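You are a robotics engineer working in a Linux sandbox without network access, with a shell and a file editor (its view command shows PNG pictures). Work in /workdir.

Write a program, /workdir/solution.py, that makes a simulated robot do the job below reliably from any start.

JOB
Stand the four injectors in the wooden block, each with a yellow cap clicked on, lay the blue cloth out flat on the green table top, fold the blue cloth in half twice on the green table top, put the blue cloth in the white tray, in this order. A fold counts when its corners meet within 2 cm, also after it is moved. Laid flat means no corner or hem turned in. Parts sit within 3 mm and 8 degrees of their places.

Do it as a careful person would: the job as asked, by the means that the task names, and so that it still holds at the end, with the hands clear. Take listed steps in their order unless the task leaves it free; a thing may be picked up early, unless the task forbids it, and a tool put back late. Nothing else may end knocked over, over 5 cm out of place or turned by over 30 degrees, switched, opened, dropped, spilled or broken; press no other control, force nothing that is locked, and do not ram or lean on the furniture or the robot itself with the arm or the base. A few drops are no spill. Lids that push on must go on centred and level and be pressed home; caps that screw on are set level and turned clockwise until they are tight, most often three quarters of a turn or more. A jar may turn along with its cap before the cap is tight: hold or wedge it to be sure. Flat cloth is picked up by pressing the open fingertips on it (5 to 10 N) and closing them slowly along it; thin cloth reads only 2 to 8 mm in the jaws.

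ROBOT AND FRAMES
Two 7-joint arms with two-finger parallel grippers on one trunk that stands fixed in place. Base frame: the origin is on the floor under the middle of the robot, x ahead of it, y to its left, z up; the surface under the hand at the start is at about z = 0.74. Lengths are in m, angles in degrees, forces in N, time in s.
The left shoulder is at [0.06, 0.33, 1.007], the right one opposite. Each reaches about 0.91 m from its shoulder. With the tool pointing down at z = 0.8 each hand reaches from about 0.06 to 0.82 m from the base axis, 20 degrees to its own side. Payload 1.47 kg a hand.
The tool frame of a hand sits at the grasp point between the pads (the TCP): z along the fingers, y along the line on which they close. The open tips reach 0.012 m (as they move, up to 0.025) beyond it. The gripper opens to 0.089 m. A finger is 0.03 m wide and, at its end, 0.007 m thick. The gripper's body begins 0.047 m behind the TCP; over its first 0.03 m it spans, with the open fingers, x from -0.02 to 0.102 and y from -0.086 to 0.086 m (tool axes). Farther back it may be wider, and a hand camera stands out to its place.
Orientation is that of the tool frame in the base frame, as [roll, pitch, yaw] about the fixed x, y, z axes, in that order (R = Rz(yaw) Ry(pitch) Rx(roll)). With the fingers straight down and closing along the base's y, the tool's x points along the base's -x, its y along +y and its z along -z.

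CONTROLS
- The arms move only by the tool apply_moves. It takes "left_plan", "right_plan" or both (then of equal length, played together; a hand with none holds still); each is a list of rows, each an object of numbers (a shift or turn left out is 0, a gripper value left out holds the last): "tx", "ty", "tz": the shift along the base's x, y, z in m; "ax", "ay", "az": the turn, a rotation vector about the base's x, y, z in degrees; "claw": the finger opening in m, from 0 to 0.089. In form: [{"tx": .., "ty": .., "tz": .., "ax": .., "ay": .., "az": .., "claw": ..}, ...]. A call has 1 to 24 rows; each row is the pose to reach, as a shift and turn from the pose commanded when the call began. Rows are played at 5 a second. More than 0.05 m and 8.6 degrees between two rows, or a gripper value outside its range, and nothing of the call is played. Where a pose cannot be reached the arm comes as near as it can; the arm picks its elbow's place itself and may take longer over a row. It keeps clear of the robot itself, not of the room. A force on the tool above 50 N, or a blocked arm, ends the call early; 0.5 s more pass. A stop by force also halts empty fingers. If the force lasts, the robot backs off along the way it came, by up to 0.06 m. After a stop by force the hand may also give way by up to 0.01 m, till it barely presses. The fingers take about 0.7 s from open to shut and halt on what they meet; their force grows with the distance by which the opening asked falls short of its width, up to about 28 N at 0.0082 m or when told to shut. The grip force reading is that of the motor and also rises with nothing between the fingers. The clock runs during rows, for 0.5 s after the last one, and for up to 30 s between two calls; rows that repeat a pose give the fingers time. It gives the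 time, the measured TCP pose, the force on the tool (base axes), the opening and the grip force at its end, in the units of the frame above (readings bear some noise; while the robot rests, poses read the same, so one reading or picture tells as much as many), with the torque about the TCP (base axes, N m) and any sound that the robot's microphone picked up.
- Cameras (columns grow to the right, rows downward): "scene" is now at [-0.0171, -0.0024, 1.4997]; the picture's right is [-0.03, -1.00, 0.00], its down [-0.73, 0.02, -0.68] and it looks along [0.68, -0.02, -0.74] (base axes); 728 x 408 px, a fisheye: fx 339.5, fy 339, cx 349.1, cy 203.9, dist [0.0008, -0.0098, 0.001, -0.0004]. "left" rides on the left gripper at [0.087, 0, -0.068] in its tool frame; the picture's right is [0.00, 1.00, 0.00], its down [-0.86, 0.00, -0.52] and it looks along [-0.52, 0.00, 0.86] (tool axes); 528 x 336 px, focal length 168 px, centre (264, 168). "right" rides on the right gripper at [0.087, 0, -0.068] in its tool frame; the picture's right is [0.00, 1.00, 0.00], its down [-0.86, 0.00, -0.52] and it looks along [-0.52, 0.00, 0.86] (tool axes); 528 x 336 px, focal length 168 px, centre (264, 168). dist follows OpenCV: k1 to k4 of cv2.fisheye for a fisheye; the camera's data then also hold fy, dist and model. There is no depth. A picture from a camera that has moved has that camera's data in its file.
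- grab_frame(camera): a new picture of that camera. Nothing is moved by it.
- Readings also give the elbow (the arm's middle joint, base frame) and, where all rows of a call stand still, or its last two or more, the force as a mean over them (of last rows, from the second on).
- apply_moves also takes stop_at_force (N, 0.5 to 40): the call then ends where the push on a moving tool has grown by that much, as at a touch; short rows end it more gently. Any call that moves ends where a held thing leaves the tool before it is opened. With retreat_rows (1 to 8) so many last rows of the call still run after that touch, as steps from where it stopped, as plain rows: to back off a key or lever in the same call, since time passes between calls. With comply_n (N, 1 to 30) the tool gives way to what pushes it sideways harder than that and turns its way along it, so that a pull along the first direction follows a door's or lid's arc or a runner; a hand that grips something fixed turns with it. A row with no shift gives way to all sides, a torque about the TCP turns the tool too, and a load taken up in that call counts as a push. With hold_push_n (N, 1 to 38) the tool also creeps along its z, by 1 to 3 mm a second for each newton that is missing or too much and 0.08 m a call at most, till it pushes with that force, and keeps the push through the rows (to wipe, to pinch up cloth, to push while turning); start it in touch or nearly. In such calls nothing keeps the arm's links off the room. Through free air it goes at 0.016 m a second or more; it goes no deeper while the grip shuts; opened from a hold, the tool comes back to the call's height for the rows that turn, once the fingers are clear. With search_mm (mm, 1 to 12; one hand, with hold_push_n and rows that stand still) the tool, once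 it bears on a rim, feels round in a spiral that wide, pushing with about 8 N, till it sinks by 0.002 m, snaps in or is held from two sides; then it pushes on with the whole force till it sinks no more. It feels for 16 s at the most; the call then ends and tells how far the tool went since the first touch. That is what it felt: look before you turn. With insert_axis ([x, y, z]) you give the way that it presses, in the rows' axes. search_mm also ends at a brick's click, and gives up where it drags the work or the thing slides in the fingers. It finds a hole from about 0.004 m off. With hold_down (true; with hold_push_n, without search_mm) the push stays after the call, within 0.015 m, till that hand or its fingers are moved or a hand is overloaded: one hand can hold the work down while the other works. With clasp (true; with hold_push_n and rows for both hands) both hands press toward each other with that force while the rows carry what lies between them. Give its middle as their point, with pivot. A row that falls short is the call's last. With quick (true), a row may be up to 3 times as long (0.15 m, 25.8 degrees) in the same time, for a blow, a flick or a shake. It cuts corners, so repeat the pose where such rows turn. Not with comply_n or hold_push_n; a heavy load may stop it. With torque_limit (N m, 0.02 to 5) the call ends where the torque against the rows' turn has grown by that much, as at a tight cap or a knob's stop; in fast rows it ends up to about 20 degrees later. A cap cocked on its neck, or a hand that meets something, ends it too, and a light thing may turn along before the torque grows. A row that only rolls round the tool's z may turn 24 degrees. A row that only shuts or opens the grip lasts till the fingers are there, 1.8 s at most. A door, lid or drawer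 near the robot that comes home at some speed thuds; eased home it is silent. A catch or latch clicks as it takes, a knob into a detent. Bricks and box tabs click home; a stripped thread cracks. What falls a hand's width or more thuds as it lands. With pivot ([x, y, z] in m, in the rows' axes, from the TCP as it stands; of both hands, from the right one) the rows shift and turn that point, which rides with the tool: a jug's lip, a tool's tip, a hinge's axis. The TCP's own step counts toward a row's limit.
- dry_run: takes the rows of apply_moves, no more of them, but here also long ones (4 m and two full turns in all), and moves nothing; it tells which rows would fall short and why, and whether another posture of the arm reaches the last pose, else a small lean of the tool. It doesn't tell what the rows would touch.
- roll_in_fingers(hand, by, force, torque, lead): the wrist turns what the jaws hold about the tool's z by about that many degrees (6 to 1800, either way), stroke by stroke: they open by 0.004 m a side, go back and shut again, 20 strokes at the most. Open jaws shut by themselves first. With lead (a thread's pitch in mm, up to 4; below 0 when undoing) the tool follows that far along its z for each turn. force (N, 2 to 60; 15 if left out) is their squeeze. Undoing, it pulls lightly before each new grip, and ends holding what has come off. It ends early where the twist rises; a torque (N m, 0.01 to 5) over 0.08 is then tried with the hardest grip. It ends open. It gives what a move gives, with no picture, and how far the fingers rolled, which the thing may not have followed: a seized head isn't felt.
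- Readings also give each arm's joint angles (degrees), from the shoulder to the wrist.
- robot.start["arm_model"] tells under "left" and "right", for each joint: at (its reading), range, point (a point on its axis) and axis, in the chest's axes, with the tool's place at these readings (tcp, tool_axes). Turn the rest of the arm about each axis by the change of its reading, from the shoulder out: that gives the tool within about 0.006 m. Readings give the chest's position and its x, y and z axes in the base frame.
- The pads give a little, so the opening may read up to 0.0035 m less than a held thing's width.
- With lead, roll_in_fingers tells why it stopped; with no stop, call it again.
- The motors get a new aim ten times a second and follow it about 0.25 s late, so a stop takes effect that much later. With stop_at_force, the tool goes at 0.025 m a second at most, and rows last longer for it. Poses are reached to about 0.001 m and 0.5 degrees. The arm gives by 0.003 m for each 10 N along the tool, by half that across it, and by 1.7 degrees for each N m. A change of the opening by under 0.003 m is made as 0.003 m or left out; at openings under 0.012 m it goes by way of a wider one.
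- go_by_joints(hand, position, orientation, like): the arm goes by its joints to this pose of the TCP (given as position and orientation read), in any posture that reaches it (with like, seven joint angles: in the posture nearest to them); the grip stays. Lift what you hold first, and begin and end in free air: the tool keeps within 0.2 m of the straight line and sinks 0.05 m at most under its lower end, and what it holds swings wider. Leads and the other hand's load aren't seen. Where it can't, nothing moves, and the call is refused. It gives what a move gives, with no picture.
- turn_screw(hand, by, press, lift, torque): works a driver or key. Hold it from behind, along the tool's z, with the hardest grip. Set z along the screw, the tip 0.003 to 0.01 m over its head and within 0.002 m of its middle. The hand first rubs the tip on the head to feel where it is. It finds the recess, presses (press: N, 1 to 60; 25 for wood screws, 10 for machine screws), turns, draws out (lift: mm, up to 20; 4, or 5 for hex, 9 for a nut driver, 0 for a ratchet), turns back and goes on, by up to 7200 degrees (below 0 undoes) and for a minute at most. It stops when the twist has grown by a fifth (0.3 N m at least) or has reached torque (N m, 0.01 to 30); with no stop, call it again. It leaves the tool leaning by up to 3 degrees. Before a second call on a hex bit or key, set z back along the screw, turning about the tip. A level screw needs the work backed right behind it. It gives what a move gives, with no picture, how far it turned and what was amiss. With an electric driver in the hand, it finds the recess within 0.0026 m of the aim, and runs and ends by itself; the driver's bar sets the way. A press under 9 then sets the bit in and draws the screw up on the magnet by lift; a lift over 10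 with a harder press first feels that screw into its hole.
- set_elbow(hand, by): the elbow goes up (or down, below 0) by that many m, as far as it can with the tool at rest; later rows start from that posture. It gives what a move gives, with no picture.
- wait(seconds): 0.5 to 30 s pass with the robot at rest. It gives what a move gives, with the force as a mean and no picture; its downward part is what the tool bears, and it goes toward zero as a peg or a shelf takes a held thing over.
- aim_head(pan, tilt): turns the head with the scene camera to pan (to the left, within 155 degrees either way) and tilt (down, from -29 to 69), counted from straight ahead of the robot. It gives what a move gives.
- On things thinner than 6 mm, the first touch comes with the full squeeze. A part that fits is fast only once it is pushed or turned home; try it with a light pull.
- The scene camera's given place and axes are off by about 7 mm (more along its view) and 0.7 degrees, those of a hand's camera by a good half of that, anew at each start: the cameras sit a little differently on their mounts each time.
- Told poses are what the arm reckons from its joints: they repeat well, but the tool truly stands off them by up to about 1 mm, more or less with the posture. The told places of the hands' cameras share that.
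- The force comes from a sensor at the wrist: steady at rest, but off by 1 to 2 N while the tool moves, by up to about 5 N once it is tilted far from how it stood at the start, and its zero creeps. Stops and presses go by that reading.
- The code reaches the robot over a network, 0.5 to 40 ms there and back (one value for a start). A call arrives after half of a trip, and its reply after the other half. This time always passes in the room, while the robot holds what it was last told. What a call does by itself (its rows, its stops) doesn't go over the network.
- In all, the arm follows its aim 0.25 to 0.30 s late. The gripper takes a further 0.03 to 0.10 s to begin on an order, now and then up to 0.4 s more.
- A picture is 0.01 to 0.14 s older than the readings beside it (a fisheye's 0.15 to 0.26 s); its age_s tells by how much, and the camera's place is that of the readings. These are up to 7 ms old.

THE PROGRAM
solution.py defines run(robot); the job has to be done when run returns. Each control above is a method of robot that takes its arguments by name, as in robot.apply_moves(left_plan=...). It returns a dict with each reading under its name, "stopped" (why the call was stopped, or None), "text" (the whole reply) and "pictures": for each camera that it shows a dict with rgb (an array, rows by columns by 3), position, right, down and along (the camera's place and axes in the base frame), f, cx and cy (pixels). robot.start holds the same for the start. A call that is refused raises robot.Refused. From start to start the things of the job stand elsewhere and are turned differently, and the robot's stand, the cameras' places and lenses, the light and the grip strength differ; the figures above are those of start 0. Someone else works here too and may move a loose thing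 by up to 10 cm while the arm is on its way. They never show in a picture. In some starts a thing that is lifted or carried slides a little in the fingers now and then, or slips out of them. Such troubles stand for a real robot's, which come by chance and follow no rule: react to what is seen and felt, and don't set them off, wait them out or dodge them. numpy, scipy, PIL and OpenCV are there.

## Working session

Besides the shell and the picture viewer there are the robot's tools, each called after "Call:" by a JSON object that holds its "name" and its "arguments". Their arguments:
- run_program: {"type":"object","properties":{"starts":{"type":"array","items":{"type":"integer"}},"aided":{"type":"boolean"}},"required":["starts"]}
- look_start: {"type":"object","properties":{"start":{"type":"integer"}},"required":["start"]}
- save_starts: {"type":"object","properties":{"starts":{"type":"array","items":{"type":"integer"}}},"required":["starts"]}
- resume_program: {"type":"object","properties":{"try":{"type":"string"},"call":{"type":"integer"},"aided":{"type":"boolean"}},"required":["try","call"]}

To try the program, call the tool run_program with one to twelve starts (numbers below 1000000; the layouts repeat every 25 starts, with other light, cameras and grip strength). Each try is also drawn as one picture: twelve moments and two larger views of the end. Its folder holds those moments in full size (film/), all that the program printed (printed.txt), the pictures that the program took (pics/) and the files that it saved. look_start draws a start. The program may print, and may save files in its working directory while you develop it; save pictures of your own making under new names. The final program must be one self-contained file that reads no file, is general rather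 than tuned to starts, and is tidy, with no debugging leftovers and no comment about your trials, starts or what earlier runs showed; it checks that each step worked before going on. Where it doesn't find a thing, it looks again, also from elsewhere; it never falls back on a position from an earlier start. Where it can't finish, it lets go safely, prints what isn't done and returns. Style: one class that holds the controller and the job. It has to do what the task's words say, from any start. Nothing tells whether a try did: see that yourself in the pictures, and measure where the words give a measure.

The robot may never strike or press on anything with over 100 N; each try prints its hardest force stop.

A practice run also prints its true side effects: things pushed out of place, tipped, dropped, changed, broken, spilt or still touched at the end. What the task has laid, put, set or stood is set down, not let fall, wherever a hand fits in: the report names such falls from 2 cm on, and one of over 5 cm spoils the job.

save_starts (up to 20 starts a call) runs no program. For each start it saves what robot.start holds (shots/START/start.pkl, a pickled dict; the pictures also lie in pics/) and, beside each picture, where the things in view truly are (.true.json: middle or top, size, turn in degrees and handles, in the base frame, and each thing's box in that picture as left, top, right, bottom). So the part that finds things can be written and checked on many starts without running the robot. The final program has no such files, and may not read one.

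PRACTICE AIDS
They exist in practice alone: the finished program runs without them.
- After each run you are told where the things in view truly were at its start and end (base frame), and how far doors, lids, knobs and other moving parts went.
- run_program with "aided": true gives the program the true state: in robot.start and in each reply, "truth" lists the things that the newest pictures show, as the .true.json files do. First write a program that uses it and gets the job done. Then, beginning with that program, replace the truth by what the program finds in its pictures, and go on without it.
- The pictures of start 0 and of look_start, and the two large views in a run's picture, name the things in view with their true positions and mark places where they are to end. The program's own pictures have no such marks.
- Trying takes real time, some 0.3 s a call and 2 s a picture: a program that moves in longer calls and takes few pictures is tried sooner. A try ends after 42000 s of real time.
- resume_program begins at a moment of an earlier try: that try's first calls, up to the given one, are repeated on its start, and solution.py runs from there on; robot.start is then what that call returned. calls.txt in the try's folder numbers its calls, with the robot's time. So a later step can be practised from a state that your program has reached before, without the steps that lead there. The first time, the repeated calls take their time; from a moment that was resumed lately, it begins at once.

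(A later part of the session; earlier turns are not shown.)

View /workdir/pics/m.png

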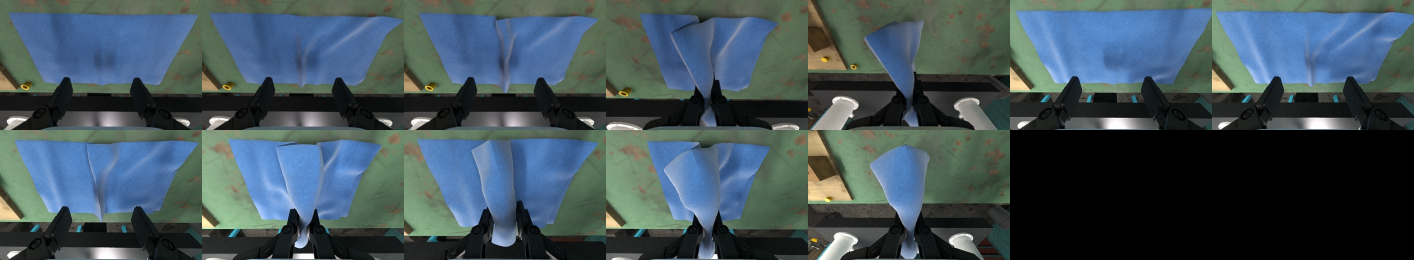

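```bash
cd /workdir && wc -l dev/[01]*.py && cat dev/15_folding.py
```

```text
   103 dev/00_head.py
   119 dev/02_pictures.py
   100 dev/03_shapes.py
   348 dev/04_finding.py
   131 dev/05_planning.py
   100 dev/06_cloth.py
   228 dev/10_motion.py
   167 dev/11_looking.py
   166 dev/12_handling.py
   237 dev/13_injectors.py
   313 dev/14_cloth.py
   200 dev/15_folding.py
  2212 total

    # ------------------------------------------------------------------ folding the cloth

    def first_fold(self, cloth):
        """Lift the cloth by the middles of two sides and draw it down doubled, with the crease ahead."""
        end = self.spot + [0.015, 0, 0]
        left, right = (edge_of(cloth, 1) + edge_of(cloth, -1)) / 2
        along = unit(right - left)
        self.facing, headings = dict.fromkeys(HANDS, 0), dict.fromkeys(HANDS, -90)
        if self.pinch({"left": (left + along * 0.018, bearing(along)), "right": (right - along * 0.018, bearing(along))}):
            half = apart(*map(self.tips, HANDS)) / 2
            self.lift(HANDS, UP * 0.08)
            brink = -inside_by(self.scene.edges, end)
            path = [(brink - 0.03, 0.19), (brink - 0.03, 0.1), (-0.1, 0.065), (-0.04, 0.025), (0, 0.011)]
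            if self.carry({hand: [end + [x, SIDE[hand] * half, z] for x, z in path] for hand in HANDS}, headings, 0.025, -22):
                self.let_go(*HANDS, opening=0.022)
        self.release()

    def measure_strip(self, spot, across):
        """Look at the doubled cloth from close above a spot; give its middle and its length along the line through that spot."""
        view, line = self.view("left"), np.linspace(0.07, 0.19, 240)[:, None] * across
        starts = at(spot, self.scene.table + 0.003) + np.linspace(-0.02, 0.02, 9)[:, None, None] * np.cross(across, UP)
        left, right = (0.07 + 0.12 * (sample(view.maps["cloth"], project(view, starts + line * side)) > 0.5).mean() for side in (1, -1))
        return spot + across * (left - right) / 2, left + right

    def take_middle(self, spot, across):
        """Crease the middle of the doubled cloth, and gather it in steps into a loop taller than the pads, whose neck they grip."""
        def pose(opening, above=0.0):
            place, axes = self.pinch_pose("left", spot + across * 0.0007, bearing(across) - 90, opening, [0])[1]
            return place + UP * above, axes

        if not self.travel("left", pose(OPEN, 0.06), OPEN):
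            return False
        for stage in range(8):
            spot, length = self.measure_strip(spot, across)
            opening, goal = (length - 0.205, 0.0) if stage else (0.04, 0.028)
            if opening > OPEN + 0.007:
                opening, goal = opening - 0.037, 0.038
            opening = min(opening, OPEN)
            if opening < 0.04 or not self.move("left", *pose(opening), claw=opening, step=0.012):
                break
            self.slide_fingers(["left"], 9, goal)
            if not goal:
                self.shift("left", UP * 0.04, step=0.01)
                if DEBUG: middle, rest = self.measure_strip(self.tips("left"), across)
                if DEBUG: print('  #%d loop' % self.n, stage, 'op %.1f w %.1f asym %.1f rest %.0f' % (opening * 1000, self.width("left") * 1000, 2000 * (middle - self.tips("left")) @ across, rest * 1000))
                if 0.003 < self.width("left") < 0.0095:
                    return True
                self.shift("left", -UP * 0.035, step=0.01)
                self.slide_fingers(["left"], 9, opening)
            self.move("left", *pose(self.width("left"), 0.006), claw=min(self.width("left") + 0.006, OPEN), step=0.01)
            self.move("left", *pose(OPEN, 0.06), claw=OPEN, step=0.012)
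        return False

    def second_fold(self, cloth):
        """Lift the doubled cloth by its middle and draw it down doubled again, with the crease to the left."""
        corners, ends = edge_of(cloth, -1), edge_of(cloth, 1)
        self.park("right")
        if self.take_middle(0.57 * corners.mean(axis=0) + 0.43 * ends.mean(axis=0), unit(corners[0] - corners[1] + ends[0] - ends[1])):
            ahead = np.clip(0.48 - self.spot[0], -0.06, 0.03)
            shape = (-0.22, 0.12, 0), (-0.22, 0.109, 0), (-0.152, 0.083, 22), (-0.114, 0.058, 36), (-0.076, 0.022, 45), (-0.046, 0.01, 45), (0, 0.009, 45)
            paths = [[self.leaning("left", self.spot + [ahead, end + y, z], trailing(0, -roll), TIP, 40) for y, z, roll in shape]
                     for end in np.arange(0.06, -0.05, -0.02)]
            self.lift(["left"], UP * 0.11)
            if self.has_cloth("left"):
                self.follow({"left": min(paths, key=lambda path: max(self.awkwardness("left", path[-1:], 0.0), 1.5))}, step=0.022)
        self.release()

    def fold_twice(self, cloth):
        """Fold the flat cloth and measure it after each fold; give the cloth as it then lies."""
        self.first_fold(cloth)
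        cloth = self.see_cloth()
        if DEBUG: print('  mis1 %.4f' % misfold(cloth, (CLOTH / 2, CLOTH)))
        if misfold(cloth, (CLOTH / 2, CLOTH)) < 0.012:
            self.second_fold(cloth)
            cloth = self.see_cloth()
        if DEBUG: print('  mis2 %.4f' % misfold(cloth, (CLOTH / 2, CLOTH / 2)))
        return cloth

    # ------------------------------------------------------------------ the tray

    def see_tray(self, cloth):
        """Look at the tray and at the cloth anew with the left hand's camera."""
        tray = self.scene.boxes["tray"]
        targets = tray.top + lattice((-0.14, 0, 0.14), (-0.14, 0, 0.14), [0])
        views = [self.watch("left", tray.top + [-0.15, side, 0.3], targets, attitude(0, -30)) for side in (0.05, -0.1)]
        self.follow_box(views, "tray", 0.12)
        return self.scene.boxes["tray"], self.see_cloth("left", (find_cloth(views, self.scene) or cloth).middle)

    def way_into_tray(self):
        """The points that lead over the tray's right rim, none farther out than need be, and the pitch that reaches the last."""
        tray = self.scene.boxes["tray"]
        points = [at(tray.top, self.scene.table) + tray.turn @ [-0.021, y, z] for y, z in ((-0.19, 0.04), (-0.13, 0.05), (-0.03, 0.05), (0.02, 0.016))]
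        shoulder = self.chest + self.models["left"].point[0]
        reach = max(apart(points[-1], shoulder), 0.72)
        points = [point - heading(self.azimuth("left", point)) * max(apart(point, shoulder) - reach, 0) for point in points]
        for pitch in range(0, -40, -3):
            axes = attitude(tray.yaw, pitch)
            if within_reach(self.posture("left", points[-1] - TIP * axes[:, 2], axes), 45):
                break
        return points, pitch

    def draw_in(self, crease, outward):
        """Pinch up all layers beside the crease, draw the cloth over the tray's rim and spread it out inside."""
        tray, opening, (points, pitch) = self.scene.boxes["tray"], 0.068, self.way_into_tray()
        spot = crease + outward * (0.004 - opening / 2) + np.cross(UP, outward) * 0.011
        if self.pinch({"left": (spot, bearing(outward) - 90, range(pitch, -45, -6))}, opening, tries=1, widths=(0.0035, 0.02), still=-outward):
            axes = spin(UP * np.radians(tray.yaw + 90 - bearing(outward))) @ self.axes("left")
            ahead = [point for point in points[:-1] if (point - spot) @ tray.turn[:, 1] > 0.03] + points[-1:]
            self.follow({"left": [self.position("left") + outward * 0.025 + UP * 0.005,
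                                  *(self.leaning("left", point, axes, TIP, 30) for point in ahead)]}, step=0.018)
            if self.has_cloth("left") and apart(self.tips("left"), points[-1]) < 0.02:
                self.slide_fingers(["left"], 6, opening + 0.006, -tray.turn[:, 1])
            self.let_go("left", opening=max(self.width("left"), 0.03))

    def even_corners(self, cloth):
        """Carrying draws the top layer back: pin the lower layers at their rim with one fingertip, and push it there with the other."""
        outward, options = crease_of(cloth)[1], []
        ahead, opening = np.cross(outward, UP), 0.035
        for inset in (0.017, 0.027, 0.037):
            start = min(cloth.corners, key=lambda corner: corner @ (outward + ahead)) + ahead * inset + outward * 0.05
            spot = start + outward * (0.006 + opening / 2 - extent(cloth, start, -outward))
            cost, pose = self.pinch_pose("left", spot, bearing(ahead), opening)
            options.append((cost + 50 * inset, pose))
        cost, (place, axes) = min(options, key=lambda option: option[0])
        rolled = spin(ahead * np.radians(6)) @ axes
        if cost < 5 and self.come_down({"left": (place + TIP * (axes - rolled)[:, 2] + UP * 0.012, rolled)}, opening):
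            self.bear_down(["left"], 6)
            self.slide_fingers(["left"], 6, 0.022, -outward)
            self.shift("left", UP * 0.06, step=0.01)

    def put_in_tray(self, cloth):
        """Bring the folded cloth into the tray, taking it anew where it slips; tell whether it lies there folded."""
        self.park("right")
        evened = False
        for _ in range(9):
            tray, cloth = self.see_tray(cloth)
            crease, outward = crease_of(cloth)
            spare = (tray.half - np.abs((cloth.outline - tray.top) @ tray.turn))[:, :2].min(axis=1)
            over = (tray.half - np.abs((crease - tray.top) @ tray.turn))[:2].min()
            if DEBUG: print('  tray spare %.3f %.3f over %.3f mis %.4f' % (spare.min(), spare.max(), over, misfold(cloth, (CLOTH / 2, CLOTH / 2))), tray.top, tray.yaw)
            inside = spare.min() > (-0.003 if evened else 0.003)
            if not is_folded(cloth, 0.02 if inside else 0.045):
                return False
            if inside and evened:
                return True
            evened = inside
            if inside:
                self.even_corners(cloth)
            elif -0.025 < over < 0.075:
                start, (first, *_, last) = crease - outward * 0.125, self.way_into_tray()[0]
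                self.drag({"left": (start, start + unit(at(first - last, 0)) * (0.05 + over))})
            else:
                self.draw_in(crease, outward)
        return False

    def put_away_cloth(self):
        """Spread, fold and put away the cloth, beginning anew where a fold comes out askew."""
        self.scene.heaps = []
        self.park("left")
        self.choose_spot()
        folded = False
        for _ in range(6):
            self.steps_done = 1
            cloth = self.spread_cloth(folded)
            self.steps_done = 2
            cloth = self.fold_twice(cloth)
            if is_folded(cloth, 0.011):
                self.steps_done = 3
                if self.put_in_tray(cloth):
                    return
                self.park("left")
            folded = cloth.share < 0.7
        raise Trouble("the blue cloth does not stay folded with its corners together")

    # ------------------------------------------------------------------ the job

    def withdraw(self):
        """Set down what a hand still holds, put back what was slid aside, and take both hands clear."""
        for hand in HANDS:
            if 0.0008 < self.width(hand) < 0.027:
                self.move(hand, at(self.position(hand), self.scene.table + 0.03), step=0.005, stop_at_force=4)
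                self.let_go(hand, opening=0.036)
        self.slide_back()
        self.part_arms()

    def do(self):
        try:
            self.set_up()
            self.stand_injectors()
            self.put_away_cloth()
            print("Done: " + "; ".join(STEPS) + ".")
        except Exception as trouble:
            if DEBUG: import traceback; print(traceback.format_exc())
            print(f"Stopped, as {trouble}. Not done: " + "; ".join(STEPS[self.steps_done:]) + ".")
        self.withdraw()


def run(robot):
    Job(robot).do()
```

```bash
cd /workdir && cat dev/build.py b.sh h.sh && cat dev/e44.py && cat dev/e51.py && cat dev/dbg.py
```

```text
import sys,glob
parts=sorted(glob.glob('/workdir/dev/[0-9][0-9]_*.py'))
s=''.join(open(p).read() for p in parts)
if len(sys.argv)>1:
    s=s.replace('\ndef run(robot):','\ndef run_final(robot):')
    s+='\n'+open('/workdir/dev/dbg.py').read()+'\n'+open(sys.argv[1]).read()
open('/workdir/solution.py','w').write(s)
open('/workdir/dev/built.py','w').write(s)
#!/bin/bash
cd /workdir; (cat dev/ecommon.py; echo; cat "$@") > /tmp/x.py; python3 dev/build.py /tmp/x.py; python3 -m py_compile solution.py
#!/bin/bash
python3 - "$@" <<'PY'
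import sys,glob,re,numpy as np
for r in sys.argv[1:]:
  for d in sorted(glob.glob('/workdir/runs/%s*'%r)):
    out=[]; last=''
    for l in open(d+'/log.txt'):
        l=l.strip()
        if 'CLOTH' in l:
            K=np.array([eval(x) for x in re.findall(r'\([-\d,]+\)',l)]); last=l.split()[0]
            if len(K)==4:
                K=K[np.argsort(K[:,2],kind='stable')]; last+=' '+re.search(r'S\d+',l)[0]; det=''.join('(%d,%d)'%tuple(k[:2]-K[0,:2]) for k in K[1:])
            else: det=''
        elif l.startswith('mis1'): out.append('\n  %s m1 %.0f'%(last.split()[0],float(l.split()[1])*1e3))
        elif l.startswith('mis2'): out.append('%s%s m2 %.0f'%(last.split()[-1],det,float(l.split()[1])*1e3))
        elif ' loop ' in l: out.append(re.sub(r'\.(?=[ \]])','',re.sub(' +',' ',l.split('loop')[1])))
        elif l.startswith('tray') and float(l.split()[5])>-0.1: out.append('| TRAY sp%.0f %s%s m %.0f'%(float(l.split()[2])*1e3,last.split()[-1],det,float(l.split()[7])*1e3))
        elif ' pinch ' in l and out and ('m2' in out[-1] or 'TRAY' in out[-1]) and "'right'" not in l: out.append('w'+l.split()[-1][:-2])
        elif re.search('DONE|Error|Trouble|Done|Stopped',l): out.append(l[:40])
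    print(d.split('start')[-1],*out)
PY
def run(robot):
    j=Dbg(robot); j.limit=2500; j.until=T0+5700
    try:
        j.do(); print('DONE',j.n,j.state['clock'],time.time()-T0)
    except Exception:
        print('Error at end')
def K(j,tag,pic=True):
    if pic: j.pic('left')
    t=j.true('blue cloth')
    if t:
        k=np.array(t[0]['own_corners']); tip=j.tips('left')
        if not hasattr(j,'order'): o=np.argsort(-k[:,1]); j.order=[*sorted(o[:2],key=lambda i:-k[i,2]),*sorted(o[2:],key=lambda i:k[i,2])]
        k=k[j.order]; ref=at(tip,.74)
        print('>#%d %-4s'%(j.n,tag),*['(%d,%d,%d)'%tuple(((p-ref)*1000).round()) for p in k],'w%.1f'%(j.width('left')*1000),t[0]['top_z'])
class E(Dbg):
    def iron_corner(s,*a): K(s,'pre',False); Dbg.iron_corner(s,*a); K(s,'iron')
    def measure_strip(s,*a):
        r=Dbg.measure_strip(s,*a); K(s,'L%.0f'%(r[1]*1000),False); return r
def run(robot):
    j=E(robot); j.limit=700; j.until=T0+2900
    try:
        j.set_up()
        j.scene.things=[make_thing('injector',h+UP*0.005,UP,(n,i)) for n in ('block','rack') for i,h in enumerate(holes_of(j.scene.boxes[n]))]
        j.scene.heaps=[]; j.park('left'); j.choose_spot()
        c=j.fold_twice(j.spread_cloth(False))
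        if is_folded(c,0.02): print('> tray',j.put_in_tray(c))
        j.withdraw(); print('DONE',j.n)
    except Exception:
        import traceback; print('>',traceback.format_exc())
import time, pickle, builtins, os
np.set_printoptions(precision=4,suppress=True,linewidth=200,legacy='1.25')
_log=open('log.txt','w')
def print(*a,**k): builtins.print(*a,file=_log,flush=True,**k)
START=int(os.getcwd().split('start')[-1]) if 'start' in os.getcwd() else 0
DEBUG=1; T0=time.time()
class Dbg(Job):
    truth=None; until=1e99; n=0; limit=900; dumps=0
    def call(s,name,**k):
        s.n+=1
        if s.n>s.limit or time.time()>s.until: raise RuntimeError('call limit')
        o=Job.call(s,name,**k)
        if o.get('truth'):
            s.truth=o['truth']
            for t in s.truth: s.seen[t['name'],tuple(t.get('centre',()))]=t
        if o.get('stopped') and not k.get('stop_at_force'): print('  #%d STOP'%s.n,name,o['stopped'])
        for line in o['text'].split('\n'):
            if line.strip() and line!='taken' and not line.startswith(('stopped in','left_','right_','clock','chest','head pan','left joints','right joints','truth','stops so far','hardest press')): print('  #%d TEXT'%s.n,line[:300])
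        return o
    def follow(s,paths,**k):
        ok=Job.follow(s,paths,**k)
        if not ok and not s.state.get('stopped') and max(np.linalg.norm(s.position(h)-(p[-1][0] if isinstance(p[-1],tuple) else p[-1])) for h,p in paths.items())>0.012:
            for h in paths: print('  #%d SHORT'%s.n,h,paths[h][-1][0],s.position(h),s.joints(h))
        return ok
    def true(s,n): return [t for t in (s.truth or s.robot.start.get('truth') or []) if t['name']==n]
    def survey(s):
        Job.survey(s); sc=s.scene; b=sc.boxes['board'].top
        T=[t for t in s.seen.values()] if s.truth else []
        I=lambda v:'(%s)'%','.join('%d'%round(x) for x in v)
        out=[]
        for t in sc.things:
            if t.seat[0]=='loose':
                e=''
                c=[x for x in T if t.kind in x['name'] and 'board' not in x['name']]
                if c:
                    x=min(c,key=lambda x:np.linalg.norm(t.place-x['centre'])); d=np.linalg.norm(t.place-x['centre'])
                    if 0.03>d>0.0045: e+='!err%d'%(d*1000)
                    if abs(np.degrees(np.arccos(np.clip(t.axis[2],-1,1)))-x['tilt'])>12 and d<0.03: e+='!tilt%d'%x['tilt']
                out.append(t.kind[0]+I((t.place-b)*1000)+('^' if t.axis[2]>.9 else 'v' if t.axis[2]<-.9 else '%d'%bearing(t.axis))+e)
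        print('#%d S%d blk%s%.0fm%.0f'%(s.n,len(sc.views),I((sc.boxes['block'].top-b)[:2]*1000),sc.boxes['block'].yaw,100*getattr(sc.boxes['block'],'match',0)),''.join(t.kind[0]+t.seat[0][0]+str(t.seat[1]) for t in sc.things if t.seat[0]!='loose'),*out)
        if s.dumps<getattr(s,'maxdumps',0) or len(sc.things)!=8 and s.dumps<3:
            s.dumps+=1; pickle.dump(dict(pics=[v.picture for v in sc.views],mount=s.mounts['left'],gain=s.gains['left'],truth=T,boxes=sc.boxes,edges=sc.edges,area=sc.area,heaps=sc.heaps,things=sc.things),open('survey%d.pkl'%s.n,'wb'))
        s.seen={}; s.save()
    def save(s):
        sc=Record(**{k:v for k,v in vars(s.scene).items() if k!='views'})
        pickle.dump(dict({k:v for k,v in vars(s).items() if k not in ('robot','state','scene','seen','truth','n','limit','cloth')},scene=sc),open('st%d.pkl'%s.n,'wb'))
    def load(s,f): vars(s).update(pickle.load(open('/workdir/runs/'+f+'.pkl','rb'))); s.until=1e99
    def take(s,p):
        A=lambda m:'(%d,%d,%d)'%tuple(Rotation.from_matrix(m@DOWN).as_euler('ZYX',degrees=True).round()); I=lambda v:'(%s)'%','.join('%d'%round(x*1000) for x in v); b=s.scene.boxes['board'].top
        print('  #%d TAKE'%s.n,p.thing.kind[0]+I(p.thing.place-b),'c%.1f'%p.cost,A(p.axes),'->',A(p.axes_there),I(p.goal.place-b),'E'*p.hold.endwise,I([p.hold.along,p.hold.local[0],p.hold.opening]))
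        return Job.take(s,p)
    def put_away_cloth(s):
        print('#%d INJ DONE %.0fs cpu %.0f real %.0f'%(s.n,s.state['clock'],time.process_time(),time.time()-T0)); Job.put_away_cloth(s)
    seen={}
    def pic(s,c): return s.call('grab_frame',camera=c)['pictures'][c]
    def see_cloth(s,*a,**k):
        c=Job.see_cloth(s,*a,**k); t=s.true('blue cloth'); I=lambda v:'(%s)'%','.join('%d'%round(x*1000) for x in v)
        print('#%d %.0fs CLOTH %.3f'%(s.n,s.state['clock'],c.share),*([t[0]['lies_open'],t[0]['top_z'],'S%.0f'%(1000*spread(np.array(t[0]['own_corners'])))]+[I(k-s.spot) for k in t[0]['own_corners']] if t else []))
        g=level_grid(s.spot,(0.25,0.3),0.002); im=from_above(c.views[-1],g)[0].clip(0,255).astype(np.uint8).copy(); P=lambda p:tuple(int(x) for x in ((np.array(p)-g[0,0])[1::-1]/0.002).round())
        for k,a in sharp_tips(c): cv2.circle(im,P(k),2,(255,255,0) if a<120 else (0,0,0),1)
        for k in (t[0]['own_corners'] if t else []): cv2.circle(im,P(k),1,(255,0,0),-1)
        cv2.imwrite('c%04d.png'%s.n,im[::-1,::-1,::-1]); s.outline=c.outline; s.save()
        return c
    def cl(s,tag='',cam='scene'):
        s.pic(cam)
        for c in s.true('blue cloth'):
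            print('#%d %.0f %s'%(s.n,s.state['clock'],tag),*['(%s)'%','.join('%d'%round(x*1000) for x in k-s.spot) for k in c['own_corners']],'w',s.width('left'),s.width('right'))
            return np.array(c['own_corners'])
def spread(k): return max(np.linalg.norm(a-b) for a in k for b in k)
def polar(j,tag,out,hand='right'):
    j.pic(hand); K=np.array(j.true('blue cloth')[0]['own_corners']); R=K-K.mean(0)
    print('#%d %s S%.0f lat'%(j.n,tag,spread(K)*1000),*(R@np.cross(UP,out)*1000).round().astype(int),'rad',*(R@out*1000).round().astype(int),'z',*((K[:,2]-.74)*1000).round().astype(int),'at',*((K.mean(0)-j.spot)[:2]*1000).round().astype(int)); return K
def closeup(j,tip,out,hand='right',name=None):
    v=j.watch(hand,at(tip,tip[2]+0.12),tip+lattice((-.04,.04),(-.04,.04),[0]),attitude(bearing(-out),-15))
    g=tip+(level_grid(np.zeros(3),0.06,0.0005))@spin([0,0,np.radians(bearing(-out))]).T-out*0.02
    im=from_above(v,g)[0]; cv2.imwrite('k%04d.png'%j.n,np.clip(im*(130/np.percentile(im,70)),0,255).astype(np.uint8)[::-1,::-1,::-1])
```

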